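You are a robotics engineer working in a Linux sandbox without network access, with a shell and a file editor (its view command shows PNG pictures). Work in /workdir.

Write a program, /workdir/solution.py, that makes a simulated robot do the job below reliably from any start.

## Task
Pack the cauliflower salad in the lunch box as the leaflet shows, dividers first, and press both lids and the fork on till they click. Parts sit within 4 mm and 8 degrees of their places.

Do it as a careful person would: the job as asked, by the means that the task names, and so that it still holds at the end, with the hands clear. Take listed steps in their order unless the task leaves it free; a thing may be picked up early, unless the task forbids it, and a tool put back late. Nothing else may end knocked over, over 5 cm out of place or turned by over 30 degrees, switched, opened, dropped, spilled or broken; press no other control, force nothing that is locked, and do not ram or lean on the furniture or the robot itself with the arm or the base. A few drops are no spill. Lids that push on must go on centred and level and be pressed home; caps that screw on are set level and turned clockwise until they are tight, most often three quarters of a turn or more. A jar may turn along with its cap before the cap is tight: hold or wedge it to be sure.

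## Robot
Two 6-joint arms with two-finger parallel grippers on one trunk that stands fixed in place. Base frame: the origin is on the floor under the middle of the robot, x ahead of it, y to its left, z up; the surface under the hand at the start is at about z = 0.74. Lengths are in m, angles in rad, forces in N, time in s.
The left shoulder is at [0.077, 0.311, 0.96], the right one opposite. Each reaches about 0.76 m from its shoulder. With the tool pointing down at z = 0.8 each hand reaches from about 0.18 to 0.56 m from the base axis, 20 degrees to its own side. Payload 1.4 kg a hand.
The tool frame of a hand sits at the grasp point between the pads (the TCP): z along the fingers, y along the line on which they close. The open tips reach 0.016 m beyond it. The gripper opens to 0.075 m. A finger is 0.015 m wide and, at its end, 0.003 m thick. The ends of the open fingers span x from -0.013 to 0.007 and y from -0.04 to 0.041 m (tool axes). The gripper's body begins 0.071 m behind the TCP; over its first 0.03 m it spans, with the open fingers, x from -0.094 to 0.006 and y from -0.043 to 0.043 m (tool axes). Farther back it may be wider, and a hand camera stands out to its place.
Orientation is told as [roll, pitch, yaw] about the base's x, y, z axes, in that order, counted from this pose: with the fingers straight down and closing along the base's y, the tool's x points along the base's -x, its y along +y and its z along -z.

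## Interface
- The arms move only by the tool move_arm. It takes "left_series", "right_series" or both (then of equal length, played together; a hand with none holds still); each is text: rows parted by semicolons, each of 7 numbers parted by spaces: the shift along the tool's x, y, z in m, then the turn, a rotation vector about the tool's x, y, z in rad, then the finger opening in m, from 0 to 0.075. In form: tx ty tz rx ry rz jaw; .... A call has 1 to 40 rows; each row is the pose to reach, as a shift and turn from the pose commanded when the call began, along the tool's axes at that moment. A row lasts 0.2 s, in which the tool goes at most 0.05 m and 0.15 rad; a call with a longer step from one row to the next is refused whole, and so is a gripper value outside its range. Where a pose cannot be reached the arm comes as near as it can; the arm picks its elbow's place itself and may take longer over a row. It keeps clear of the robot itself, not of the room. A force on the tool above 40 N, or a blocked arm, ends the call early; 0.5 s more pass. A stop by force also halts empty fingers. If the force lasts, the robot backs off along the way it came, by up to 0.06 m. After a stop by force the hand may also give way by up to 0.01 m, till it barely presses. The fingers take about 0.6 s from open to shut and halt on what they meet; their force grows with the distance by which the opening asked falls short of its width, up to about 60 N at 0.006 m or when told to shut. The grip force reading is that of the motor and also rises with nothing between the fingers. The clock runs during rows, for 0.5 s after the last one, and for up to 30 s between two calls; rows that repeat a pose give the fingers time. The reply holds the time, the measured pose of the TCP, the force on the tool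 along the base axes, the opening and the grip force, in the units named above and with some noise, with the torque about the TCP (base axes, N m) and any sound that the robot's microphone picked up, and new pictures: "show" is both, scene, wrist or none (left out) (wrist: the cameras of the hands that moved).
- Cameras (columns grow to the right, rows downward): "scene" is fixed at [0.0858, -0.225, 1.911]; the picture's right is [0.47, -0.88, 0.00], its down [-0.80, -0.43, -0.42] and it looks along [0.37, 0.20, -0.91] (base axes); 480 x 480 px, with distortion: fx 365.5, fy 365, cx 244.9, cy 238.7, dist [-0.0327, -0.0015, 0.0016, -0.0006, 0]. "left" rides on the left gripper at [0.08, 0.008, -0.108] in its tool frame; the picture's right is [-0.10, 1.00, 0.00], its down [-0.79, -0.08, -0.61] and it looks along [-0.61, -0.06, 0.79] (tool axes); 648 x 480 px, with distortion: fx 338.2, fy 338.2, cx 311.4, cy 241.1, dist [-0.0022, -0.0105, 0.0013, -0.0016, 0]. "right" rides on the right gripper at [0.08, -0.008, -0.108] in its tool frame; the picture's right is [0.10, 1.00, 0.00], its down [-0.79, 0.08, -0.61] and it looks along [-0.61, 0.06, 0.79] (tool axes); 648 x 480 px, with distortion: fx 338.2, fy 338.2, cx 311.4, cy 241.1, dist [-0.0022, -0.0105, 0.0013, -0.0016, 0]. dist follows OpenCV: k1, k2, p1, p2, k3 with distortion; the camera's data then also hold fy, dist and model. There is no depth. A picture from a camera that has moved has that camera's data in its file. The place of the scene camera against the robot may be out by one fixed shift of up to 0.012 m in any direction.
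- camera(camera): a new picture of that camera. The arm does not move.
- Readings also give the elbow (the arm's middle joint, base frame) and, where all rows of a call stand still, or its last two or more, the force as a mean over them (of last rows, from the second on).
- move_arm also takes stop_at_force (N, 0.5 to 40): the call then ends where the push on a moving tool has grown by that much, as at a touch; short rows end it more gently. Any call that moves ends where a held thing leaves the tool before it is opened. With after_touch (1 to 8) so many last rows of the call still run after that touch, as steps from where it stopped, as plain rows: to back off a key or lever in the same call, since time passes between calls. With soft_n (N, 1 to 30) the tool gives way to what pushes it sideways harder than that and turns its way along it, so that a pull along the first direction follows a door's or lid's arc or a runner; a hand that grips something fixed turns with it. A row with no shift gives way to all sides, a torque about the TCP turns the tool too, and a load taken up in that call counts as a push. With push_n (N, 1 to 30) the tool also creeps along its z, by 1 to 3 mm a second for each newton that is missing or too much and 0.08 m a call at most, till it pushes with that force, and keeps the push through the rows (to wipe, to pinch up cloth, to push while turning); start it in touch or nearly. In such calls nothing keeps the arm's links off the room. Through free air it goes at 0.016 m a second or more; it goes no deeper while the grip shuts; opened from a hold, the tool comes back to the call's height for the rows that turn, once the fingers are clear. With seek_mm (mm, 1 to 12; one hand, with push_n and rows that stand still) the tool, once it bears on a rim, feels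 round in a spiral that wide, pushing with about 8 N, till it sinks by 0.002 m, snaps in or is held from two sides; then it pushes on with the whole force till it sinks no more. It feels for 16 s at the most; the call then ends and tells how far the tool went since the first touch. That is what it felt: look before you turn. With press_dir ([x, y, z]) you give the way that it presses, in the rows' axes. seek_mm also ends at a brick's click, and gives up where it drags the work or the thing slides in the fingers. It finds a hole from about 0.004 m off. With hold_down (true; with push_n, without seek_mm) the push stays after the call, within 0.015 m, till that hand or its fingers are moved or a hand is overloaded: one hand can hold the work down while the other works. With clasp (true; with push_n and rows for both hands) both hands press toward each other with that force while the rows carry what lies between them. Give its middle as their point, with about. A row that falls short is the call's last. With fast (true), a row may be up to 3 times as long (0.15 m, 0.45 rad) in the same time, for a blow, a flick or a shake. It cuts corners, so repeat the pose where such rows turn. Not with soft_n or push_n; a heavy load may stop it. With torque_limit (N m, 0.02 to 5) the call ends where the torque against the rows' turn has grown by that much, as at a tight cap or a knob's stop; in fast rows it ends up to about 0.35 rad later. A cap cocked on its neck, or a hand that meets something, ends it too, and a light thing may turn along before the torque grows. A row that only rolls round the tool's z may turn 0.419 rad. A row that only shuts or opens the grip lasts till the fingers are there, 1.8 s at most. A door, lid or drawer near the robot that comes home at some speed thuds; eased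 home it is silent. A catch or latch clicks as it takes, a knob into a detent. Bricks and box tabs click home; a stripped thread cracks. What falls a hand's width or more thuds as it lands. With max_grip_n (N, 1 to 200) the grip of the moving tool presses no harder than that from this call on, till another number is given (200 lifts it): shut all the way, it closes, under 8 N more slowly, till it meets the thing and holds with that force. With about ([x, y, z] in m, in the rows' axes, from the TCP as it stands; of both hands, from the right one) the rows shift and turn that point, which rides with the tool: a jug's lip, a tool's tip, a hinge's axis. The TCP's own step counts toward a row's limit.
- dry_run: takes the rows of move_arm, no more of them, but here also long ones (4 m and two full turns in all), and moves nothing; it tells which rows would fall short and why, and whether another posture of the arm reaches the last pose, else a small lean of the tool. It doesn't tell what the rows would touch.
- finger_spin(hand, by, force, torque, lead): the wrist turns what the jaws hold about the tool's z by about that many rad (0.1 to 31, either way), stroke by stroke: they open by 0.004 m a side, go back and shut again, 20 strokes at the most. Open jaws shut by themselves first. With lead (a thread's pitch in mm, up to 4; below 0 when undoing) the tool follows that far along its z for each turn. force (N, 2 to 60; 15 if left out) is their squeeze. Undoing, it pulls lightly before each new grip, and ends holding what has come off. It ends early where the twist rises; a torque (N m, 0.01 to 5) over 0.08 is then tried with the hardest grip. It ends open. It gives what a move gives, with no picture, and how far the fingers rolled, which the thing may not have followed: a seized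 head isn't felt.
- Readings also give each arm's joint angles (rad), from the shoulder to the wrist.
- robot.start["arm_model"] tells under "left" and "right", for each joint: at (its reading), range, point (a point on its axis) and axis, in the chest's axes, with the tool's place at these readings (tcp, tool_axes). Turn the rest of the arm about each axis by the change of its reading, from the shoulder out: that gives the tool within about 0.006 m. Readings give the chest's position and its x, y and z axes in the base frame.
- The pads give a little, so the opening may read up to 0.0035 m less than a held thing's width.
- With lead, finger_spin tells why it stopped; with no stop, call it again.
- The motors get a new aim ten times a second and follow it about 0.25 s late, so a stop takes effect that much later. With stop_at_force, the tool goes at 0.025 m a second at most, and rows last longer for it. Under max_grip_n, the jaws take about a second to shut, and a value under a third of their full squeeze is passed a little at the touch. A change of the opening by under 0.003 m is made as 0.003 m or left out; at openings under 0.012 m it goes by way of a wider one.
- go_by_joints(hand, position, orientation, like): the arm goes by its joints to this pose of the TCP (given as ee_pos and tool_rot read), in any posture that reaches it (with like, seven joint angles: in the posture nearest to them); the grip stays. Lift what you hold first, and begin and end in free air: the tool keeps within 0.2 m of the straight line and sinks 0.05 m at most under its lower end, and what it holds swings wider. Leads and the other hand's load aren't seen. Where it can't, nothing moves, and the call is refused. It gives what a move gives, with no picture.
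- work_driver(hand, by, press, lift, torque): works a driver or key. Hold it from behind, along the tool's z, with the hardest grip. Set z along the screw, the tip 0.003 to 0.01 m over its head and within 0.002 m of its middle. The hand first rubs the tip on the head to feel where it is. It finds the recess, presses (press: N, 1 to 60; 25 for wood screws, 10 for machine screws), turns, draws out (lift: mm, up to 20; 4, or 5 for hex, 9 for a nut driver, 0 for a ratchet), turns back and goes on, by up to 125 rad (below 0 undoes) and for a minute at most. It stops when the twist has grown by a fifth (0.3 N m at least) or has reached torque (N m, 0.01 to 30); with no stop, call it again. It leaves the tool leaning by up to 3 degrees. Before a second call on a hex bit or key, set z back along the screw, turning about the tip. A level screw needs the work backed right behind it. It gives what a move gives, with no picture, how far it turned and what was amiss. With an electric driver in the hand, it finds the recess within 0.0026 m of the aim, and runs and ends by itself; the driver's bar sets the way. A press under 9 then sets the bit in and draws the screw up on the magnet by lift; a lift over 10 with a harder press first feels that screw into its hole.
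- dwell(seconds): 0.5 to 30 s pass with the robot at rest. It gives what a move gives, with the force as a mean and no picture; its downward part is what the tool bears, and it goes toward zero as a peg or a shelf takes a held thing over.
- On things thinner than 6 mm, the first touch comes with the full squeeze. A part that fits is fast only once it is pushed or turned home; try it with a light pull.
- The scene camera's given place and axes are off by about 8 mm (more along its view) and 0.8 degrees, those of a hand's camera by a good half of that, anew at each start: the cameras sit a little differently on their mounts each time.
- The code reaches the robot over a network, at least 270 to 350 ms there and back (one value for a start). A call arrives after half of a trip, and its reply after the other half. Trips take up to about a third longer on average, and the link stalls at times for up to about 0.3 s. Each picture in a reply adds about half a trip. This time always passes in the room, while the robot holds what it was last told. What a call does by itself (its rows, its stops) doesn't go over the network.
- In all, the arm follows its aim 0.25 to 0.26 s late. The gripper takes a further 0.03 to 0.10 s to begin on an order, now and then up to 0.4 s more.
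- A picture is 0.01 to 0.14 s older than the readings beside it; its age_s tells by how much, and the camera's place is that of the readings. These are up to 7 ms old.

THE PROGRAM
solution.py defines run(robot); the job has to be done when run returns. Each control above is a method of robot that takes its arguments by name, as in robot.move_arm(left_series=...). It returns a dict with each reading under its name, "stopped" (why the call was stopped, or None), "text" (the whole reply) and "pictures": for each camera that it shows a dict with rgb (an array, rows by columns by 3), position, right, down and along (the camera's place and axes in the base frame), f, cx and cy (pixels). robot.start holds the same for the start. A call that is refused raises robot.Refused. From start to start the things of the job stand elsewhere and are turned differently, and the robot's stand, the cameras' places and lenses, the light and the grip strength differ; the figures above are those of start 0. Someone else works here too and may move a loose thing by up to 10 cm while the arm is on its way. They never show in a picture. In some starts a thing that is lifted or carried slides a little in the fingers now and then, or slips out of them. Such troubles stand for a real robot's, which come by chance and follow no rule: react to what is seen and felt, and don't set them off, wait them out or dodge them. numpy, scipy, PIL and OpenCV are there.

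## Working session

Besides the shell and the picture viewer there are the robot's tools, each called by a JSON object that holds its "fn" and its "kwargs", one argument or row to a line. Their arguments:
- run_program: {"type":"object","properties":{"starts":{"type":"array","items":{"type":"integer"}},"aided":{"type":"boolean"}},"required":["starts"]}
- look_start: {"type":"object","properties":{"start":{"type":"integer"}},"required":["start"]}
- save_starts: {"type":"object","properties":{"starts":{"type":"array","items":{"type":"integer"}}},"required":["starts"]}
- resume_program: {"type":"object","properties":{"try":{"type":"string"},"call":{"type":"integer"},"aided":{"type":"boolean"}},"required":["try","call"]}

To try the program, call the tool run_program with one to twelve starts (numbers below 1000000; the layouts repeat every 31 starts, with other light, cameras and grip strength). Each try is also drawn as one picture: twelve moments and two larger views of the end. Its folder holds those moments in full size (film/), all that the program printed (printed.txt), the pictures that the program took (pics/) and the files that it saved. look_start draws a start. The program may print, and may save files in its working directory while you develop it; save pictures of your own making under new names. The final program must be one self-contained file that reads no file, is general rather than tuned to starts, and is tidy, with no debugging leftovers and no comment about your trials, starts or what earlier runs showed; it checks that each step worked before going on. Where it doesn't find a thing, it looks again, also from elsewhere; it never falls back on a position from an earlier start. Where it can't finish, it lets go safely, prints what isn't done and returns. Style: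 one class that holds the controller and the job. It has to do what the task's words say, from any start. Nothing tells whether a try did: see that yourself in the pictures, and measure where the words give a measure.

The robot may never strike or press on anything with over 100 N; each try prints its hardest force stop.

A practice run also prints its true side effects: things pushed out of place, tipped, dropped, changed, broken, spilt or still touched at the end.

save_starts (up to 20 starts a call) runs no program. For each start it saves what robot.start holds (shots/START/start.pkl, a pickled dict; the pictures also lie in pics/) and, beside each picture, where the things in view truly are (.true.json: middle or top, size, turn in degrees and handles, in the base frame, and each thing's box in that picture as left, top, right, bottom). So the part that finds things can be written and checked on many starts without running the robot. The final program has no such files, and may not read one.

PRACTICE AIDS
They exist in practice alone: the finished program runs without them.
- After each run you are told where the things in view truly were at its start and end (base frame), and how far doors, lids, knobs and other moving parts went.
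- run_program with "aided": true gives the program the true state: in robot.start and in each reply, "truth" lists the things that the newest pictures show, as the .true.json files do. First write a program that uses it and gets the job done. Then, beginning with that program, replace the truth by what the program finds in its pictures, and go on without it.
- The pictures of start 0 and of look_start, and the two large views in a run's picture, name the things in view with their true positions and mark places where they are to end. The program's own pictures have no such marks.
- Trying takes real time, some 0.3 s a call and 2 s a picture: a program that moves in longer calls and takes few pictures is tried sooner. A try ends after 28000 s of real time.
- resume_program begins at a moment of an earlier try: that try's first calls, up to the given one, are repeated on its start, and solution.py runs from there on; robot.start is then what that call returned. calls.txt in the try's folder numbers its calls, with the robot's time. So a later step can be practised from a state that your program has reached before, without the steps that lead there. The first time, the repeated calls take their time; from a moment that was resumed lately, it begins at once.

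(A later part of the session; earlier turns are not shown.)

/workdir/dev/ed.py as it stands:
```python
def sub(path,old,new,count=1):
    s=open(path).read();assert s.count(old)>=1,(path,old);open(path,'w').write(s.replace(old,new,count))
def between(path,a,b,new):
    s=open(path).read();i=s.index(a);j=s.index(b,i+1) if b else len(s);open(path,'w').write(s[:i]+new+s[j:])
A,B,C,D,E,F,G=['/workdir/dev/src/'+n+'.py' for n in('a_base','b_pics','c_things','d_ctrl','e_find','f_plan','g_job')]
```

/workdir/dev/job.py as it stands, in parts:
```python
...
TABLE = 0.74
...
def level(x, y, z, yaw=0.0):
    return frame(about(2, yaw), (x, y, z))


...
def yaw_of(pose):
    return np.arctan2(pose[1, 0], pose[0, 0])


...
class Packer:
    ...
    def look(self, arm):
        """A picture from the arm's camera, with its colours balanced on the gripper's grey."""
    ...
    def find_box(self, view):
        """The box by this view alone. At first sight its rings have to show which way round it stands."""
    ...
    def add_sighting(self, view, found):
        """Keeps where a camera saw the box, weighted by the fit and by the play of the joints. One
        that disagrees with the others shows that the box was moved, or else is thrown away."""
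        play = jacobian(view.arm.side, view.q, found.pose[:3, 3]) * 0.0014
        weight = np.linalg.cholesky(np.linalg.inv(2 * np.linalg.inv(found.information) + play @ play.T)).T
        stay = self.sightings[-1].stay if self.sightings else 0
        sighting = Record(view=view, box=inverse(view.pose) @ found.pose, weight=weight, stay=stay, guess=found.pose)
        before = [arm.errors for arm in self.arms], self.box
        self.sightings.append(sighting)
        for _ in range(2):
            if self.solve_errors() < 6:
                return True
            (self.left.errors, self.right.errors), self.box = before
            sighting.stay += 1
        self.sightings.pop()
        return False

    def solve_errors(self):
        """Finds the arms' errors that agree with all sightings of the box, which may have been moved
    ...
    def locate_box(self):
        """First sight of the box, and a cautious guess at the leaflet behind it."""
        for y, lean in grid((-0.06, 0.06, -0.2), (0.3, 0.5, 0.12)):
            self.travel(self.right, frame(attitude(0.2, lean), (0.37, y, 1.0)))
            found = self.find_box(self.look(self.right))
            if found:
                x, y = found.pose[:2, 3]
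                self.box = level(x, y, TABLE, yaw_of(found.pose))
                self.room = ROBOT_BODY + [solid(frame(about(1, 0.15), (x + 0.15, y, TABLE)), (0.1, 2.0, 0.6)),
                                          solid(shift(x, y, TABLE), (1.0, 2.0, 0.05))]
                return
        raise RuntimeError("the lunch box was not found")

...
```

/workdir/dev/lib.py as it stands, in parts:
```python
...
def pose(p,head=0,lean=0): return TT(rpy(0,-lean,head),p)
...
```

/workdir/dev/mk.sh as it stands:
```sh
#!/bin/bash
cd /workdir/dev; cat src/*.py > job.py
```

```bash
cd /workdir; cat dev/src/c_things.py; cat dev/devrun.py; cat dev/sol_job.py
```

```text
# ---------------------------------------------------------------------------------- the things

def ring(radius, z, x=0.0, y=0.0):
    around = np.linspace(0, 2 * np.pi, 40, endpoint=False)
    return np.c_[x + radius * np.cos(around), y + radius * np.sin(around), z + 0 * around]


def rounded(size, corner, z, inset=0.0):
    """A level rectangle with rounded corners."""
    arcs = ring(corner - inset, z)
    arcs[:, :2] += np.sign(arcs[:, :2] + 1e-9) * (np.array(size[:2]) / 2 - corner)
    return arcs


def lathe(*profile):
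    """Corners of a round body from pairs of radius and height in mm."""
    return np.vstack([ring(radius / 1000, z / 1000) for radius, z in profile])


def prism(*layers):
    """Corners of a body that is mirrored in y, from lists of x, half width and z in mm."""
    return np.vstack([grid(xs, [-half, half], zs) for xs, half, zs in layers]) / 1000


def cylinder(diameter, height, foot=0.0):
    return solid(shift(z=foot), (diameter, diameter, height), diameter / 2)


def face(name, height, x, y=None):
    """The patch of colour by which a thing is first found: a disc, or a strip if it has two sizes."""
    return Record(colour=name, height=height, size=(x, y or x), corner=0.0 if y else x / 2)


BOX_SIZE = (0.162, 0.236, 0.05)
BOX_WALL = 0.003
BOX_FLOOR = 0.004
BOX_SHELL = part(np.vstack([rounded(BOX_SIZE, 0.0074, z, inset) for z, inset in
                            ((0.001, 0.0025), (0.003, 0.001), (0.048, 0), (0.0493, 0.0005), (0.05, 0.0018))]),
                 "teal", 0.005, above=0.006)
BOX_WALLS = [solid(shift(x=s * (BOX_SIZE[0] - BOX_WALL) / 2), (BOX_WALL, *BOX_SIZE[1:])) for s in (1, -1)] + \
            [solid(shift(y=s * (BOX_SIZE[1] - BOX_WALL) / 2), (BOX_SIZE[0], BOX_WALL, BOX_SIZE[2])) for s in (1, -1)]
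FAR_RING, NEAR_RING = (0.0386, -0.0811), (-0.0391, -0.0811)
BOX_RINGS = [part(np.vstack([ring(0.0244, z, *middle) for z in (0.005, 0.0117)]), "not teal", 0.005, above=0.011, behind=BOX_WALLS)
             for middle in (FAR_RING, NEAR_RING)]
BOX_SOCKETS = [solid(shift(*middle), (0.0488, 0.0488, 0.0117), 0.0244) for middle in (FAR_RING, NEAR_RING)]
SLOTS = (0.0115, -0.046)
BOX_RIBS = [solid(shift(x, y), (0.006, 0.009, 0.044)) for x in (0.075, -0.075) for y in SLOTS]
PLATE = prism(([-77.5, 77.5], 1.5, [2, 42]), ([-75.5, 75.5], 0.9, [0, 44]))
PLATE_BODY = solid(np.eye(4), (0.155, 0.003, 0.044))
FILLED_SLOTS = [part(PLATE + (0, y, BOX_FLOOR), "white", 0.005, above=0.007, behind=BOX_WALLS + BOX_RIBS) for y in SLOTS]

# The workstation, from the middle of its cutting board.
BOARD = solid(np.eye(4), (0.232, 0.232, 0.008))
BOARD_TOP = part(prism(([-116, 116], 116, [7.5])), "white", 0.005)
BOARD_FACE = face("white", 0.008, 0.21, 0.21)
TABLE_LOW, TABLE_HIGH = np.array([-0.256, -0.9]), np.array([0.142, 0.224])
LEAFLET = solid(frame(about(1, 0.17), (0.054, -0.338, 0)) @ shift(x=0.05), (0.1, 0.428, 0.305))
WALL = solid(shift(0.199, 0, -0.1), (0.1, 3.0, 1.5))
ROBOT_BODY = [solid(shift(0.045, 0, 0.77), (0.26, 0.86, 0.092)), solid(shift(0.01, 0, 0.86), (0.2, 0.76, 1.0))]

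PAD = np.array([-0.0015, 0.0, 0.008])       # where the fingers bear on a thing, in the tool frame
LEANS = np.arange(-0.39, 0.92, 0.13)
ROUND = np.arange(24) * np.pi / 12


def holds(height, headings=(0.0,), leans=LEANS, rolls=(0.0,), offsets=(0.0,)):
    """Ways to grip a thing, as poses of the tool in the thing's frame, and their cost. Fingers that
    come from the side aim a little short and low."""
    along, heading, lean, roll = grid(offsets, headings, leans, rolls).T
    rot = attitude(heading, lean, roll)
    aim = np.c_[along - 0.004 * ramp(lean, 0.65, 0.9), 0 * along, height - 0.009 * ramp(lean, 1.15, 1.55)]
    return Record(poses=frame(rot, aim - rot @ PAD), cost=np.abs(roll) + 20 * np.abs(along - offsets[0]))


def slack(radius, rolls=(0.0,), pitches=(0.0,), drops=(0.0,)):
    """Poses from which a flat-bottomed thing comes down on its place when it is let go, and their cost."""
    roll, pitch, drop = grid(rolls, pitches, drops).T
    edge = frame(pos=radius * unit(np.c_[pitch, -roll, 0 * roll]))
    tilt = frame(about(1, pitch) @ about(0, roll))
    return Record(poses=frame(pos=np.outer(drop, UP)) @ edge @ tilt @ inverse(edge),
                  cost=4 * np.hypot(roll, pitch) + 90 * drop)


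NO_SLACK = slack(0)


def kind(name, parts, bodies, places, **more):
    """What the program knows of one kind of thing.

    places: x, y, z and yaw in the box's frame. face: its first sign in the pictures. inside: points
    and the colour that they show. width, squeeze, holds: how it is gripped. turns: the yaws at which
    it looks the same. slack, table_slack: how it may be let go in the box or on the table. shoves:
    how far the fingers may move it as they take it in the box. pushes: poses in which the shut fingers
    can slide it along. tipped: tilt and height of its middle when it has fallen over. rest: how far
    above its place it is let go. descent: the heights above that through which it sinks, from the one
    at which it is lined up. nudges: the shifts with which it is offered, one for each try. press: the
    opening and the point at which it is pressed. screens: the solids that hide what is behind it.
    held_parts: what shows of it in the fingers.
    """
    outer = np.vstack([piece.corners for piece in parts])
    edges = outer[::3] if len(outer) > 60 else np.vstack([np.linspace(a, b, 6) for a in outer[::2] for b in outer[1::3]])
    usual = dict(turns=ROUND, slack=NO_SLACK, table_slack=NO_SLACK, shoves=(0.0,), pushes=None, tipped=None, rest=0.0,
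                 descent=(0.012, 0), nudges=np.zeros((2, 2)), press=None, screens=bodies, held_parts=parts)
    return Record(name=name, parts=parts, bodies=bodies, places=[level(*place) for place in places], edges=edges,
                  height=outer[:, 2].max(), **{**usual, **more})


FORK_HANDLE, FORK_HEAD = solid(shift(x=-0.0205), (0.1, 0.014, 0.012)), solid(shift(x=0.051), (0.04, 0.022, 0.003))
LID_CLIP = solid(shift(z=0.012), (0.025, 0.06, 0.017))
LID_FRAME = [solid(shift(x=s * 0.082), (0.014, 0.252, 0.012)) for s in (1, -1)] + \
            [solid(shift(y=s * 0.119), (0.178, 0.014, 0.012)) for s in (1, -1)]
RACK = solid(shift(z=-0.005), (0.09, 0.05, 0.018))

DIVIDER = kind(
    "divider",
    [part(PLATE, "white", 0.004, above=0.016, weight=0.4)],
    [PLATE_BODY], [(0, y, BOX_FLOOR) for y in SLOTS],
    held_parts=[part(PLATE, "white", 0.004, weight=0.4)] +
               [part(prism(([x], 0.8, [z])), "white", 0.0008, behind=[PLATE_BODY]) for x, z in grid((-77.5, 77.5), (2, 42))],
    face=face("white", 0.042, 0.14, 0.004), inside=[spot(prism((range(-70, 71, 10), 0, [25, 35])), "white")],
    width=0.003, squeeze=60, holds=holds(0.032, offsets=(-0.014, -0.028, -0.042)), turns=(0, np.pi),
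    descent=(0.05, 0.043, 0.036, 0.029, 0.015, 0),
    nudges=np.array([(0, 0), (0, 0), (-2, 0), (2, 0), (0, 1.5), (0, -1.5), (-3.5, 0), (3.5, 0)]) / 1000)
FLORET = kind(
    "floret",
    [part(lathe((16.8, 17), (18.8, 19.3), (19.5, 23), (18.4, 26.2), (11, 32), (7, 33.3)), "cream", weight=0.15, rough=0.001)],
    [cylinder(0.04, 0.028)], [(x, y, BOX_FLOOR) for x in (0.051, -0.051, 0) for y in (0.08925, 0.03925)],
    face=face("cream", 0.024, 0.028),
    inside=[spot(lathe((6, 24), (12, 22)), "cream"),
            spot(lathe((7, 2), (8, 6)), "stalk", -0.4, 0.6, behind=[cylinder(0.038, 0.011, foot=0.015)])],
    width=0.04, squeeze=5, holds=holds(0.022, rolls=(0, -0.1, 0.1, -0.2, 0.2, -0.45, 0.45)),
    slack=slack(0.01, drops=(0, 0.005)), shoves=(0, 0.002, 0.004, 0.006, 0.009), rest=0.0015, tipped=(1.13, 0.0195))
CUCUMBER = kind(
    "cucumber chunk",
    [part(lathe((20.3, 24)), "pale green", weight=0.25), part(lathe((20.3, 0.5), (20.3, 24)), "cucumber", 0.004, weight=0.15)],
    [cylinder(0.041, 0.024)], [(x, -0.0172, BOX_FLOOR) for x in (0.051, -0.051, 0)],
    face=face("cucumber", 0.024, 0.028),
    inside=[spot(lathe((14, 24)), "pale green", 0.05, 0.3),
            spot(lathe((20, 8), (20, 16)), "dark green", 0.05, 0.3, behind=[cylinder(0.042, 0.024)])],
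    width=0.041, squeeze=6, holds=holds(0.022, leans=np.arange(-0.39, 1.6, 0.065)),
    slack=slack(0.02, rolls=(0, -0.1, 0.1, -0.19, 0.19), drops=(0, 0.006, 0.012, 0.018)),
    table_slack=slack(0.02, pitches=(0, 0.2, 0.4, 0.6, 0.8)), pushes=holds(0.021, headings=np.radians(range(0, 360, 5))).poses,
    rest=0.0015, tipped=(np.pi / 2, 0.0205))
CORN_CUP = kind(
    "corn cup",
    [part(lathe((19.4, 0.5), (26.8, 37.5), (26.3, 38.5)), "yellow", weight=0.25)],
    [cylinder(0.053, 0.038)], [(*NEAR_RING, BOX_FLOOR)],
    face=face("yellow", 0.034, 0.04), inside=[spot(lathe((8, 34), (18, 34)), "yellow")],
    width=0.053, squeeze=6, holds=holds(0.037))
POT = kind(
    "dressing pot",
    [part(lathe((20, 0.5), (22.4, 20), (22.4, 36.5)), "pot", above=0.012, weight=0.25)],
    [cylinder(0.045, 0.037)], [(*FAR_RING, BOX_FLOOR)],
    face=face("pale green", 0.035, 0.028), inside=[spot(lathe((12, 35)), "pale green", 0.05, 0.3), spot(lathe((22, 25)), "pot")],
    width=0.045, squeeze=6, holds=holds(0.033))
POT_LID = kind(
    "dressing pot lid",
    [part(lathe((25.8, 0.3), (25.8, 11), (24.8, 12)), "green", weight=0.3)],
    [cylinder(0.052, 0.012)], [(*FAR_RING, 0.032)],
    face=face("green", 0.012, 0.04), inside=[spot(lathe((8, 12), (20, 12)), "green")],
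    width=0.052, squeeze=8, holds=holds(0.0135), descent=(0.013, 0), press=(0.0, (0, 0, 0.012)))
BOX_LID = kind(
    "lunch box lid",
    [part(prism(([-85, 85], 122, [0.3, 11.5])), "teal", 0.005, weight=0.5),
     part(prism(([-12.5, 12.5], 30, [13, 26.5]), ([-11, 11], 30, [29])), "teal", weight=0.3)],
    [solid(np.eye(4), (0.17, 0.244, 0.012)), LID_CLIP], [(0, 0, 0.041)], screens=LID_FRAME + [LID_CLIP],
    face=face("teal", 0.022, 0.018, 0.05), inside=[spot(grid([-0.008, 0, 0.008], [-0.02, 0, 0.02], [0.025]), "teal")],
    width=0.06, squeeze=30, holds=holds(0.026), turns=(0, np.pi), rest=0.001, press=(OPEN, (0, 0, 0.012)))
FORK = kind(
    "fork",
    [part(prism(([-70.5, 29.5], 7, [0, 11.7])), "orange", weight=0.3, behind=[FORK_HEAD]),
     part(prism(([29.5], 7, [0, 2.5]), ([41], 11.5, [0, 2.5]), ([70.5], 10.5, [0, 2])), "orange", weight=0.3, behind=[FORK_HANDLE])],
    [FORK_HANDLE, FORK_HEAD], [(0, -0.0057, 0.065, -np.pi / 2)],
    face=face("orange", 0.006, 0.13, 0.01), inside=[spot(prism((range(-65, 30, 6), 2, [8])), "orange")],
    width=0.014, squeeze=20, holds=holds(0.0135, headings=(0, np.pi), offsets=(-0.055,)), turns=(0,),
    rest=0.001, descent=(0.01, 0), press=(0.0, (-0.006, 0, 0.012)))

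SHUT_BOX = [Record(**{**vars(piece), "corners": apply(BOX_LID.places[0], piece.corners)}) for piece in BOX_LID.parts]
STEPS = (DIVIDER, FLORET, CUCUMBER, CORN_CUP, POT, POT_LID, BOX_LID, FORK)


def middle_of(thing):
    return apply(thing.pose, UP[None] * thing.kind.height / 2)[0]
"""Development runner: logs against the truth and keeps checkpoints."""
from job import *
from harness import *
import glob
NAMES={'floret':'raw floret','corn cup':'sweet corn cup','fork':'picnic fork'}
def mm(x): return np.round(np.asarray(x,float)*1e3,1).tolist()
def dg(x): return np.round(np.degrees(x),1).tolist()
class Dev(Packer):
    quiet=True
    def say(s,*a): print(s.robot.n,*a,flush=True)
    def look(s,arm):
        v=super().look(arm);v.n=s.robot.n
        for t in s.robot.truth or []:
            if t['name']=='lunch box': s.tbox=t
        pickle.dump((s.robot.n,arm.side,v.pose,s.tool(arm),s.box,[(t.kind.name,t.pose,t.place,t is arm.held) for t in s.things],arm.grip if arm.held else None,arm.greys[:20],arm.width),open('views.pkl','ab'))
        return v
    def true(s,thing):
        T=[t for t in s.robot.truth or [] if t['name']==NAMES.get(thing.kind.name,thing.kind.name)]
        return min(T,key=lambda t:length(t['centre']-middle_of(thing))) if T else None
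    def err(s,thing):
        t=s.true(thing)
        return 'e%s t%d/%d'%(mm(middle_of(thing)-t['centre']),np.degrees(tilt_of(thing.pose)),t['tilt']) if t else ''
    def rel(s,thing):
        """estimated and true offset from the nearest place, in the box frame"""
        t=s.true(thing);P=min(thing.kind.places,key=lambda P:length((s.box@P)[:3,3]-thing.pose[:3,3]));m=P[:3,3]+UP*thing.kind.height/2
        e=apply(inverse(s.box),middle_of(thing)[None])[0]-m;o='est%s t%d'%(mm(e),np.degrees(tilt_of(thing.pose)))
        if t and hasattr(s,'tbox'): o+=' TRUE%s t%d'%(mm(about(2,-yaw_of(s.box))@(np.array(t['centre'])-s.tbox['centre']+(0,0,.025))-m),t['tilt'])
        return o
    def confirm(s,thing,views,*a):
        before=thing.pose;r=super().confirm(thing,views,*a);f=s.last_confirm
        s.say('  confirm',thing.kind.name[:8],len(views),'sc%.2f seen%.2f'%(f.score,f.seen),'d',mm(f.pose[:3,3]-before[:3,3]),s.rel(thing) if s.in_box(middle_of(thing)) else s.err(thing));return r
    def follow_box(s,view):
        if s.covered(): s.say('  covered');return False
        b=s.box;r=super().follow_box(view);f=s.last_box
        if not s.quiet or not r: s.say('  box sh%.2f seen%.2f'%(f.share,f.seen),'d',mm(f.pose[:3,3]-b[:3,3]),dg(yaw_of(f.pose)-yaw_of(b)),'z',mm(f.pose[2,3]-TABLE),'e',mm(f.pose[:2,3]-s.tbox['centre'][:2]) if hasattr(s,'tbox') else '')
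        return r
    def check_grip(s,arm,view):
        g=inverse(arm.grip);r=super().check_grip(arm,view);f=s.last_grip;d=offset(inverse(s.tool(arm))@f.pose,g)
        s.say('  grip sc%.2f seen%.2f'%(f.score,f.seen),'w',mm(arm.width),'d',mm(d[:3]),dg(d[3:]),s.err(arm.held));return r
    def lower(s,arm,goal,heights,lever):
        r=super().lower(arm,goal,heights,lever);d=offset(s.tool(arm),goal)
        s.say('  down',mm(d[:3]),dg(d[3:]),'att',np.round(np.degrees(angles_of(goal))).tolist(),'F',arm.force.round(0).tolist());return r
    def release(s,arm):
        t=arm.held
        if s.in_box(middle_of(t)): s.say('  let go',s.rel(t).split(' TRUE')[0],'F',arm.force.round(0).tolist())
        super().release(arm)
    def pick(s,thing,leg):
        s.say('PICK',thing.kind.name,thing.pose[:2,3].round(3),leg.arm.side,'cost%.1f'%leg.cost,'direct' if leg.spot is None else leg.spot[:2,3].round(2))
        r=super().pick(thing,leg)
        if not r: s.say('  PICK FAILED w',mm(leg.arm.width))
        return r
    def put(s,*a):
        r=super().put(*a)
        if not r: s.say('  PUT FAILED')
        return r
    def press(s,thing):
        s.say('PRESS',thing.kind.name);s.last_force=None;super().press(thing);s.say('  pressed',s.last_force,s.clicked)
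    def slide(s,thing,index,strokes):
        s.say('SLIDE',strokes.__name__,s.rel(thing));r=super().slide(thing,index,strokes)
        s.say('  slid to',s.rel(thing).split(' TRUE')[0]) if r else s.say('  NO SLIDE')
        return r
    def study(s,thing):
        s.say('STUDY',thing.kind.name,thing.pose[:2,3].round(3));super().study(thing);s.say('  studied',[round(float(f.score),2) for f in s.last_finds],s.rel(thing) if s.in_box(middle_of(thing)) else s.err(thing))
    def inspect(s,things):
        s.say('INSPECT',len(things));return super().inspect(things)
    def survey(s):
        s.say('SURVEY');super().survey();s.say('  missing',[(k.name,s.missing(k)) for k in STEPS if s.missing(k)],'unsure',[t.kind.name for t in s.things if not t.sure])
    def admit(s,finds,least):
        n=len(s.things);super().admit(finds,least)
        if n>3 and finds: s.say('  admit',[(f.kind.name[:6],round(float(f.score),2)) for f in finds if f.score>.15],[(t.kind.name,s.err(t)) for t in s.things[n:]])
    def plan(s,thing,place):
        r=super().plan(thing,place)
        if r is None: s.say('NO PLAN',thing.kind.name,thing.pose[:3,3].round(3),dg(tilt_of(thing.pose)))
        return r
    def prepare(s):
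        if s.box is None: super().prepare()
    def next_move(s,kind):
        s.save();return super().next_move(kind)
    def pack(s,kind):
        s.save();super().pack(kind);s.say('DONE',kind.name)
    def save(s):
        pickle.dump({k:v for k,v in s.__dict__.items() if k not in('robot','drops','stage') and not k.startswith(('last_','all_'))},open('ck%d.pkl'%s.robot.n,'wb'))
    @classmethod
    def resume(cls,robot,run,n):
        s=cls.__new__(cls);s.__dict__.update(pickle.load(open('/workdir/runs/%s/ck%d.pkl'%(run,n),'rb')));s.robot=Rec(robot);s.robot.n=n
        for t in s.things: t.kind=[k for k in STEPS if k.name==t.kind.name][0]
        s.clicked=False;s.refuted=[([k for k in STEPS if k.name==a.name][0],b) for a,b in getattr(s,'refuted',[])]
        for a in s.arms: a.slipped=False
        for t in s.things: t.doubted=getattr(t,'doubted',False)
        if run.startswith('013'):
            s.room=ROBOT_BODY+carried(s.board,[BOARD,LEAFLET,WALL])+s.room[5:]
            for t in s.of_kind(DIVIDER): t.pose,t.fast=s.seat(DIVIDER,t.place),True
        return s
class Drop(Dev):
    """Practice only: opens the fingers at chosen moments. drops: {kind name: [stage or None for each carry]}"""
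    drops={};stage=None
    def fumble(s,arm):
        s.say('*** DROP',arm.held.kind.name,s.stage,arm.held.pose[:3,3].round(3));s.stage=None
        Packer.play(s,arm,[arm.aim]*3,min(OPEN,arm.width+.012));Packer.play(s,arm,[arm.aim]*6,0.0)
    def pick(s,thing,leg):
        r=super().pick(thing,leg);todo=s.drops.get(thing.kind.name)
        s.stage=todo.pop(0) if r and todo else None
        if s.stage=='rise': s.fumble(leg.arm);return False
        return r
    def drive(s,arm,path,**o):
        if arm.held and isinstance(s.stage,float):
            super().drive(arm,path[:int(len(path)*s.stage)+1]);s.fumble(arm);return 'lost'
        return super().drive(arm,path,**o)
    def line_up(s,arm,goal,entry,lever):
        if arm.held and s.stage=='hover': s.fumble(arm)
        if arm.held and s.stage=='half': s.creep(arm,raised(goal,.035),lever);s.fumble(arm)
        super().line_up(arm,goal,entry,lever)
def whole(robot,p=None):
    p=p or Dev(Rec(robot));t=time.time();c=time.process_time()
    p.work();p.say('END',int(time.time()-t),int(time.process_time()-c))
import sys; sys.path.insert(0,'/workdir/dev')
from devrun import *
def run(robot): whole(robot)
```

```bash
cd /workdir/dev; cat > e_.py <<'EOF'
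from ed import *
sub(D,"""        for _ in range(2):
            if self.solve_errors() < 6:""","""        for _ in self.sightings[-2:]:
            if self.solve_errors() < 6:""")
sub(D,"""            found = self.find_box(self.look(self.right))
            if found:
                x, y = found.pose[:2, 3]
                self.box = level(x, y, TABLE, yaw_of(found.pose))
""","""            view = self.look(self.right)
            found = self.find_box(view)
            if found and self.add_sighting(view, found):
                (x, y), self.sightings = self.box[:2, 3], []
""")
EOF
python e_.py && ./mk.sh && cat src/b_pics.py
```

```text
# ---------------------------------------------------------------------------------- pictures

def lens(view, points):
    """Pixels of points that are given in the camera's own frame."""
    x, y = np.moveaxis(points[..., :2] / np.maximum(points[..., 2:], 1e-3), -1, 0)
    k1, k2, p1, p2, k3 = view.dist
    r = np.minimum(x * x + y * y, 2.5)
    gain = 1 + r * (k1 + r * (k2 + r * k3))
    bent = np.stack([x * gain + 2 * p1 * x * y + p2 * (r + 2 * x * x),
                     y * gain + 2 * p2 * x * y + p1 * (r + 2 * y * y)], -1)
    return bent * view.focal + view.centre


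def project(view, points):
    return lens(view, (points - view.pose[:3, 3]) @ view.pose[:3, :3])


def rays(view, pixels):
    matrix = np.array([[view.focal[0], 0, view.centre[0]], [0, view.focal[1], view.centre[1]], [0, 0, 1]])
    flat = cv2.undistortPoints(np.array(pixels, float).reshape(-1, 1, 2), matrix, view.dist).reshape(-1, 2)
    return np.c_[flat, np.ones(len(flat))] @ view.pose[:3, :3].T


def on_height(view, pixels, z):
    """Where the pixels' lines of sight meet a level plane."""
    way = rays(view, pixels)
    return view.pose[:3, 3] + way * ((z - view.pose[2, 3]) / np.minimum(way[:, 2], -0.05))[:, None]


def in_view(view, point):
    """Whether the point is in the picture and not behind the gripper."""
    ahead = unit(point - view.pose[:3, 3]) @ view.pose[:3, 2] > 0.5
    return ahead and sample(view.gripper, project(view, point[None]), outside=1.0).item() < 0.5


def sample(image, pixels, outside=None):
    pixels = np.clip(pixels, -1e4, 1e4).astype(np.float32).reshape((len(pixels), -1, 2))
    border = dict(borderMode=cv2.BORDER_REPLICATE) if outside is None else dict(borderValue=outside)
    return cv2.remap(image, pixels[..., 0], pixels[..., 1], cv2.INTER_LINEAR, **border)


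def ramp(values, low, high):
    return np.clip((values - low) / (high - low), 0, 1).astype(np.float32)


def disc(radius):
    return cv2.getStructuringElement(cv2.MORPH_ELLIPSE, (2 * radius + 1, 2 * radius + 1))


def blobs(mask, least):
    """The pixels (column, row) of each connected patch of at least that area, the largest first."""
    count, labels, stats, _ = cv2.connectedComponentsWithStats(mask.astype(np.uint8))
    order = sorted(range(1, count), key=lambda i: -stats[i, cv2.CC_STAT_AREA])
    return [np.argwhere(labels == i)[:, ::-1] for i in order if stats[i, cv2.CC_STAT_AREA] >= least]


def band(values, a, b, c, d):
    return ramp(values, a, b) * ramp(values, d, c)


def colour(view, name):
    """How well each pixel matches a named colour, from 0 to 1."""
    if name not in view.colours:
        r, g, b = np.moveaxis(cv2.GaussianBlur(view.image, (0, 0), 0.7) + 6, -1, 0)
        view.colours[name] = COLOURS[name](np.log(r / g), np.log(b / g), g).astype(np.float16)
    return view.colours[name].astype(np.float32)


# By the logarithms of red and of blue over green, and by brightness, in pictures that give the gripper this grey.
GRIPPER_GREY = 42.5
COLOURS = {
    "teal": lambda r, b, g: ramp(r - np.minimum(b + 0.1, 0), -0.13, -0.32),
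    "not teal": lambda r, b, g: 1 - COLOURS["teal"](r, b, g),
    "white": lambda r, b, g: band(r, -0.45, -0.25, 0.08, 0.16) * ramp(b, -0.24, -0.14) * ramp(g, 55, 80),
    "cream": lambda r, b, g: band(r + 0.7 * b, -0.4, -0.22, -0.01, 0.03) * band(b, -0.26, -0.19, -0.05, -0.015)
                             * ramp(g, 50, 75),
    "pale green": lambda r, b, g: band(r, -0.33, -0.24, -0.03, 0.03) * band(b, -0.62, -0.52, -0.17, -0.09)
                                  * ramp(g, 65, 95),
    "stalk": lambda r, b, g: ramp(r + b, -0.11, -0.16) * band(b, -0.5, -0.4, -0.15, -0.11) * band(r, -0.3, -0.2, 0.12, 0.17),
    "dark green": lambda r, b, g: band(r - 0.3 * b, -0.42, -0.3, 0.3, 0.4) * ramp(r + b, -0.1, -0.22) * ramp(g, 85, 60),
    "cucumber": lambda r, b, g: np.maximum(COLOURS["pale green"](r, b, g), COLOURS["dark green"](r, b, g)),
    "pot": lambda r, b, g: np.maximum(COLOURS["pale green"](r, b, g), COLOURS["white"](r, b, g)),
    "green": lambda r, b, g: ramp(r, 0.0, -0.2) * ramp(b, -0.45, -0.62) * ramp(g, 25, 40),
    "yellow": lambda r, b, g: band(r, -0.2, -0.05, 0.4, 0.48) * ramp(b, -0.45, -0.7),
    "orange": lambda r, b, g: ramp(r, 0.27, 0.4) * ramp(b + 3 * r, -0.1, 0.2),
}


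def cleared(view):
    """The view with the contrast restored that the box's hazy lid takes away."""
    return Record(**{**vars(view), "image": np.clip(125 + 1.7 * (view.image - 125), 0, 255), "colours": {}, "ceiling": 255})


def gripper_mask(view, mount, jaw):
    """Where the fingers and the gripper's body cover the picture."""
    cuts = finger(jaw, np.array([16.0, 3, -10, -19, -31, -50, -70]))
    pieces = [np.vstack(pair) * (1, side, 1) for pair in zip(cuts, cuts[1:]) for side in (1, -1)]
    pieces.append(np.vstack([grid([-94, 6], [-20, 20], [-62]), grid([-94, 6], [-42, 42], [-70, -86])]))
    mask = np.zeros(view.image.shape[:2], np.uint8)
    for corners in pieces:
        pixels = lens(view, apply(inverse(mount), corners / 1000))
        cv2.fillConvexPoly(mask, cv2.convexHull(np.int32(np.rint(pixels))), 1)
    return mask


def grey_of(pixels):
    """The mean colour of the gripper's pixels, without glints and stray background."""
    light = pixels.sum(1)
    return pixels[light < 1.5 * np.median(light)].mean(0)


def fingertip_pixels(views):
    """The two fingertips: what stays dark while the background changes from picture to picture."""
    light = np.max([view.image.max(2) for view in views], 0).astype(np.float32)
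    soft = cv2.GaussianBlur(light, (0, 0), 1)
    dark = soft < np.median(soft[440:, 250:400]) + 45
    pixels = blobs(cv2.morphologyEx(dark.astype(np.uint8), cv2.MORPH_OPEN, disc(2)), 1)[0]
    tips = []
    for half in (pixels[pixels[:, 0] < 310], pixels[pixels[:, 0] >= 310]):
        u, v = np.rint(half[half[:, 1] <= half[:, 1].min() + 1].mean(0)).astype(int)
        patch = cv2.resize(light[v - 9:v + 12, u - 12:u + 13], None, fx=8, fy=8, interpolation=cv2.INTER_CUBIC)
        rows, columns = np.nonzero(patch < (np.median(patch[:32]) + patch[120:].min()) / 2)
        top = np.sort(rows)[20]
        tips.append((np.array([columns[rows < top + 16].mean(), top]) + 0.5) / 8 - 0.5 + (u - 12, v - 9))
    return np.array(tips)


def find_edges(view, name, pixels, normals, width):
    """The best edge along each outward normal: how far off it is, its merit, and whether the place
    is in view and not lost in glare. An edge counts most where the named colour ends at it."""
    steps = np.arange(-width - 4, width + 4.01, 0.5)
    strip = pixels[:, None] + steps[:, None] * normals[:, None]
    hidden = cv2.dilate(sample(view.gripper, strip, outside=1.0), np.ones((1, 11), np.uint8)) > 0
    kernel = np.float32([[1, 1, 1, 1, 1, 0, -1, -1, -1, -1, -1]]) / 5
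    across = sample(view.image, strip)
    middle = len(steps) // 2
    shown = ~hidden[:, middle] & (across[:, middle - 4:middle + 5].min((1, 2)) < 0.96 * view.ceiling)
    change = cv2.filter2D(np.log(across + 25), -1, kernel)
    contrast = np.hypot(change.mean(2), 2.5 * np.ptp(change, axis=2))
    fall = cv2.filter2D(sample(colour(view, name), strip), -1, kernel)
    merit = ramp(contrast, 0.05, 0.2) * (0.4 + 0.6 * np.minimum(1.25 * fall, 1))
    merit[hidden] = merit[:, :8] = merit[:, -8:] = 0
    rank = merit * (1 - 0.3 * np.abs(steps) / steps[-1]) * (1 + 0.3 * np.sqrt(contrast))
    best, each = np.clip(rank.argmax(1), 8, len(steps) - 9), np.arange(len(pixels))
    across = across[each[:, None], best[:, None] + np.arange(-5, 6)]
    outer = across[:, -2:].mean(1, keepdims=True)
    jump = across[:, :2].mean(1, keepdims=True) - outer
    cover = np.clip(((across - outer) * jump).sum(-1) / ((jump ** 2).sum(-1) + 1e-6), 0, 1)
    return steps[best] + (cover.sum(1) - 5.5) / 2, merit[each, best], shown


def outline(view, corners, spacing):
    """Evenly spaced points on the outline of a convex body, with the outward normals in the picture."""
    eye = view.pose[:3, 3]
    shadow = (corners[:, :2] - eye[:2]) / np.maximum(eye[2] - corners[:, 2:], 0.005)
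    hull = corners[cv2.convexHull(np.float32(shadow), returnPoints=False).ravel()]
    sides = np.roll(hull, -1, 0) - hull
    run = np.r_[0, np.cumsum(length(sides))]
    along = np.arange(spacing / 2, run[-1], spacing)
    index = np.searchsorted(run, along) - 1
    points = hull[index] + unit(sides[index]) * (along - run[index])[:, None]
    tangent = unit(project(view, points + 1e-4 * unit(sides[index])) - project(view, points))
    return points, np.c_[-tangent[:, 1], tangent[:, 0]]


def part(corners, name, spacing=0.002, above=-1.0, weight=1.0, behind=(), rough=0.0):
    """A convex piece of a thing, its colour and how rough its outline is. That counts from a height
    on, and where it is not behind the solids that stand for other pieces."""
    return Record(corners=corners, colour=name, spacing=spacing, above=above, weight=weight, behind=behind, rough=rough)


def edge_marks(view, pose, piece, width, screens):
    """Points of a part's outline with the edges that the picture shows near them."""
    points, normals = outline(view, apply(pose, piece.corners), piece.spacing)
    own, pixels, eye = apply(inverse(pose), points), project(view, points), view.pose[:3, 3]
    scale = max(width / 6, 0.5, piece.rough * view.focal[0] / length(pose[:3, 3] - eye))
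    gaps, merit, shown = find_edges(view, piece.colour, pixels, normals, max(width, int(3 * scale)))
    wanted = own[:, 2] > piece.above
    free = wanted & ((points - eye) @ view.pose[:3, 2] > 0.03)
    for block in list(screens) + carried(pose, piece.behind):
        free &= ~blocked(eye, points, block)
    good = free & (merit > 0.25)
    return Record(view=view, own=own[good], normals=normals[good], edges=(pixels + gaps[:, None] * normals)[good],
                  merit=merit[good], weight=piece.weight, scale=np.full(good.sum(), scale),
                  wanted=wanted.sum(), visible=(free & (shown | good)).sum())


def fit(views, guess, parts, spread, widths, screens=(), axes=np.eye(3)):
    """Moves a pose till the outlines of its parts lie on the edges in the pictures.

    spread is the uncertainty of the guess along and about the axes, widths are the search widths in
    pixels, and screens are solids that may hide the thing. Also tells how much of the outline was
    in view, as a part (seen) and in points (visible), and the share of that which was matched.
    """
    root = np.kron(np.eye(2), axes) / spread
    pose, prior = guess, root @ root.T
    for width in widths:
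        marks = [edge_marks(view, pose, piece, width, screens) for view in views for piece in parts]
        visible = sum(mark.visible for mark in marks)
        seen = visible / max(sum(mark.wanted for mark in marks), 1)
        if sum(len(mark.own) for mark in marks) < 6:
            return Record(pose=guess, information=prior, share=0.0, seen=seen, visible=visible)
        merit = np.concatenate([mark.merit for mark in marks])
        trust = np.concatenate([mark.merit * mark.weight for mark in marks]) ** 2
        scale, firm = np.concatenate([mark.scale for mark in marks]), prior * (10 if width > 10 else 1)
        for _ in range(4):
            misses, rows = [], []
            for mark in marks:
                points = apply(pose, mark.own)
                along = (project(mark.view, points + np.eye(4, 3)[:, None] * 1e-5) - mark.edges) * mark.normals
                slope = (along[:3] - along[3]).sum(-1).T / 1e-5
                misses.append(along[3].sum(-1))
                rows.append(np.c_[slope, np.cross(points - pose[:3, 3], slope)])
            misses, rows = np.concatenate(misses), np.vstack(rows)
            weights = trust / (scale ** 2 + misses ** 2)
            information = rows.T @ (rows * weights[:, None]) + firm
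            pose = moved(pose, -np.linalg.solve(information, rows.T @ (weights * misses) + firm @ offset(pose, guess)))
    share = merit[np.abs(misses) < 2.5 * scale].sum() / visible
    return Record(pose=pose, information=information, share=share, seen=seen, visible=visible)


def spot(points, name, poor=0.1, good=0.5, behind=()):
    """Points within a thing, the colour that they show, and what share of it is poor or good."""
    return Record(points=points, colour=name, poor=poor, good=good, behind=behind)


def filling(views, pose, area, screens):
    """How well the pictures show the colour of a spot, from 0 to 1."""
    points = apply(pose, area.points)
    count = len(points) / 8
    total = count * (0.25 * area.poor + 0.75 * area.good)
    for view in views:
        pixels = project(view, points)
        free = sample(view.gripper, pixels, outside=1.0).ravel() < 0.5
        for block in list(screens) + carried(pose, area.behind):
            free &= ~blocked(view.pose[:3, 3], points, block)
        total, count = total + sample(colour(view, area.colour), pixels).ravel()[free].sum(), count + free.sum()
    return float(ramp(total / count, area.poor, area.good))


def box_guesses(view):
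    """Rough poses of the box from the largest filled patches of its colour. Such a patch may be cut
    off at any side, and the camera's pitch may be well off."""
    filled = cv2.morphologyEx((colour(view, "teal") > 0.5).astype(np.uint8), cv2.MORPH_CLOSE, disc(3))
    for pixels in blobs(cv2.morphologyEx(filled, cv2.MORPH_OPEN, disc(4)), 3000)[:2]:
        for share in ((0.5, 0.5), (0, 0), (0, 1), (1, 0), (1, 1)):
            for pitch in (0, -0.06, 0.06, -0.12, 0.12):
                pitched = Record(**{**vars(view), "pose": view.pose @ frame(about(0, pitch))})
                points = on_height(pitched, pixels[::7], TABLE + 0.03)
                yaw = (np.radians(cv2.minAreaRect(np.float32(points[:, :2]))[2]) + np.pi / 4) % (np.pi / 2) - np.pi / 4
                own = (points @ about(2, yaw))[:, :2]
                spare = np.minimum(np.ptp(own, axis=0) - BOX_SIZE[:2] - 0.02, 0)
                middle = (own.min(0) + own.max(0)) / 2 + spare * (np.array(share) - 0.5)
                yield view.pose @ inverse(pitched.pose) @ level(0, 0, TABLE, yaw) @ shift(*middle)


def evidence(views, name, xs, ys, height):
    """A map of a level plane: how well the views agree that each cell has this colour."""
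    cells, total, weights = grid(xs, ys, [TABLE + height]), 0, 0
    for view in views:
        way = cells - view.pose[:3, 3]
        pixels = project(view, cells).reshape(len(xs), len(ys), 2)
        weight = ((unit(way) @ view.pose[:3, 2] > 0.5) / np.maximum(length(way), 0.25) ** 3).reshape(pixels.shape[:2])
        weight *= 1 - sample(view.gripper, pixels, outside=1.0)
        total, weights = total + weight * sample(colour(view, name), pixels), weights + weight
    return np.float32(total / (weights + 2))


def patches(views, face, low, high, count, lift=0.0):
    """The poses, within these bounds and so far above the table, at which a coloured face stands
    out most from its surround."""
    cell = 0.002
    rim = int(max(face.size) / 2 / cell) + 12
    steps = np.arange(-rim, rim + 1) * cell
    xs, ys = (np.arange(a + steps[0], b + steps[-1], cell) for a, b in zip(low, high))
    seen = evidence(views, face.colour, xs, ys, face.height + lift)
    xs, ys, scores = xs[rim:-rim], ys[rim:-rim], []
    yaws = np.arange(0, np.pi, 0.05) if face.size[0] != face.size[1] else [0.0]
    for yaw in yaws:
        shape = solid(level(0, 0, -0.5, yaw), (*face.size, 1), face.corner)
        gap = distance(grid(steps, steps, [0]), shape).reshape(len(steps), -1)
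        inside, around = gap < 0, (gap > 0.012) & (gap < 0.022)
        kernel = np.float32(inside / inside.sum() - 0.8 * around / around.sum())
        scores.append(cv2.filter2D(seen, -1, kernel)[rim:-rim, rim:-rim])
    score, turn, poses = np.max(scores, 0), np.argmax(scores, 0), []
    while len(poses) < count and score.max() > 0.2:
        i, j = np.unravel_index(score.argmax(), score.shape)
        poses.append(level(xs[i], ys[j], TABLE + lift, yaws[turn[i, j]]))
        shape = solid(raised(poses[-1], -0.5), (*face.size, 1), face.corner)
        score[distance(grid(xs, ys, [TABLE]), shape).reshape(score.shape) < 0.016] = 0
    return poses
```

{"fn": "run_program", "kwargs": {
  "starts": [38],
  "aided": true
}}

```text
start 38: the program crashed; ended at 881 s after 389 calls; force stops 0; side effects: none; picture: runs/031_start38/film.png
truly, at the start (base frame, m): lunch box middle [0.553, 0.072, 0.765], turned -90.0 degrees; divider middle [0.412, -0.215, 0.767], turned -103.0 degrees; divider middle [0.455, -0.225, 0.767], turned -103.0 degrees; raw floret middle [0.522, 0.483, 0.765], turned -90.0 degrees; raw floret middle [0.704, 0.39, 0.765], turned 101.0 degrees; raw floret middle [0.674, 0.483, 0.765], turned 4.0 degrees; raw floret middle [0.443, 0.569, 0.757], turned 85.0 degrees; raw floret middle [0.592, 0.583, 0.757], turned -68.0 degrees; raw floret middle [0.48, 0.232, 0.757], turned -24.0 degrees; cucumber chunk middle [0.497, 0.418, 0.76], turned -10.0 degrees; cucumber chunk middle [0.462, 0.502, 0.752], turned 157.0 degrees; cucumber chunk middle [0.593, 0.255, 0.752], turned -61.0 degrees; sweet corn cup middle [0.402, 0.234, 0.759], turned 11.0 degrees; dressing pot middle [0.423, 0.397, 0.758], turned 93.0 degrees; dressing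 pot lid middle [0.363, 0.515, 0.746], turned -149.0 degrees; lunch box lid middle [0.642, -0.277, 0.754], turned -89.0 degrees
truly, at the end (base frame, m): lunch box middle [0.548, 0.073, 0.765], turned -90.0 degrees; divider middle [0.548, 0.027, 0.766], turned -180.0 degrees; divider middle [0.548, 0.084, 0.766], turned -180.0 degrees; raw floret middle [0.522, 0.483, 0.765], turned -90.0 degrees; raw floret middle [0.704, 0.39, 0.765], turned 101.0 degrees; raw floret middle [0.674, 0.483, 0.765], turned 4.0 degrees; raw floret middle [0.443, 0.569, 0.757], turned 85.0 degrees; raw floret middle [0.592, 0.583, 0.757], turned -68.0 degrees; raw floret middle [0.48, 0.232, 0.757], turned -24.0 degrees; cucumber chunk middle [0.492, 0.054, 0.756], turned 5.0 degrees; cucumber chunk middle [0.545, 0.056, 0.756], turned 113.0 degrees; cucumber chunk middle [0.599, 0.055, 0.756], turned -119.0 degrees; sweet corn cup middle [0.402, 0.234, 0.759], turned 11.0 degrees; dressing pot middle [0.423, 0.397, 0.758], turned 93.0 degrees; dressing pot lid middle [0.363, 0.515, 0.746], turned -149.0 degrees; lunch box lid middle [0.642, -0.277, 0.754], turned -89.0 degrees
2] t0 TRUE[-5.1, -1.5, -0.0] t0
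389   NO SLIDE
389 SLIDE side_strokes est[-4.4, -1.5, 0.2] t0 TRUE[-5.1, -1.5, -0.0] t0
389   NO SLIDE
389 NO PLAN cucumber chunk [0.493 0.053 0.744] 0.5
389 SLIDE top_strokes est[-4.4, -1.5, 0.2] t0 TRUE[-5.1, -1.5, -0.0] t0
389   NO SLIDE
389 SLIDE side_strokes est[-4.4, -1.5, 0.2] t0 TRUE[-5.1, -1.5, -0.0] t0
389   NO SLIDE
389 NO PLAN cucumber chunk [0.493 0.053 0.744] 0.5
389 SLIDE top_strokes est[-4.4, -1.5, 0.2] t0 TRUE[-5.1, -1.5, -0.0] t0
389   NO SLIDE
389 SLIDE side_strokes est[-4.4, -1.5, 0.2] t0 TRUE[-5.1, -1.5, -0.0] t0
389   NO SLIDE
389 NO PLAN cucumber chunk [0.493 0.053 0.744] 0.5
389 SLIDE top_strokes est[-4.4, -1.5, 0.2] t0 TRUE[-5.1, -1.5, -0.0] t0
389   NO SLIDE
389 SLIDE side_strokes est[-4.4, -1.5, 0.2] t0 TRUE[-5.1, -1.5, -0.0] t0
389   NO SLIDE
389 NO PLAN cucumber chunk [0.493 0.053 0.744] 0.5
389 SLIDE top_strokes est[-4.4, -1.5, 0.2] t0 TRUE[-5.1, -1.5, -0.0] t0
389   NO SLIDE
389 NO PLAN cucumber chunk [0.493 0.053 0.744] 0.5
389 NO PLAN cucumber chunk [0.493 0.053 0.744] 0.5
389 NO PLAN cucumber chunk [0.493 0.053 0.744] 0.5
389 NO PLAN cucumber chunk [0.493 0.053 0.744] 0.5
389 NO PLAN cucumber chunk [0.493 0.053 0.744] 0.5
389 NO PLAN cucumber chunk [0.493 0.053 0.744] 0.5
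389 NO PLAN cucumber chunk [0.493 0.053 0.744] 0.5
389 NO PLAN cucumber chunk [0.493 0.053 0.744] 0.5
389 NO PLAN cucumber chunk [0.493 0.053 0.744] 0.5
389 NO PLAN cucumber chunk [0.493 0.053 0.744] 0.5
389 NO PLAN cucumber chunk [0.493 0.053 0.744] 0.5
389 NO PLAN cucumber chunk [0.493 0.053 0.744] 0.5
389 NO PLAN cucumber chunk [0.493 0.053 0.744] 0.5
389 NO PLAN cucumber chunk [0.493 0.053 0.744] 0.5
389 NO PLAN cucumber chunk [0.493 0.053 0.744] 0.5
389 NO PLAN cucumber chunk [0.493 0.053 0.744] 0.5
389 NO PLAN cucumber chunk [0.493 0.053 0.744] 0.5
389 NO PLAN cucumber chunk [0.493 0.053 0.744] 0.5
Traceback (most recent call last):
  File "solution.py", line 22, in run
    p.pack(CUCUMBER)
    ~~~~~~^^^^^^^^^^
  File "/workdir/dev/devrun.py", line 80, in pack
    s.save();super().pack(kind);s.say('DONE',kind.name)
             ~~~~~~~~~~~~^^^^^^
  File "/workdir/dev/job.py", line 1771, in pack
    raise RuntimeError(f"a {kind.name} is not in its place")
RuntimeError: a cucumber chunk is not in its place
```

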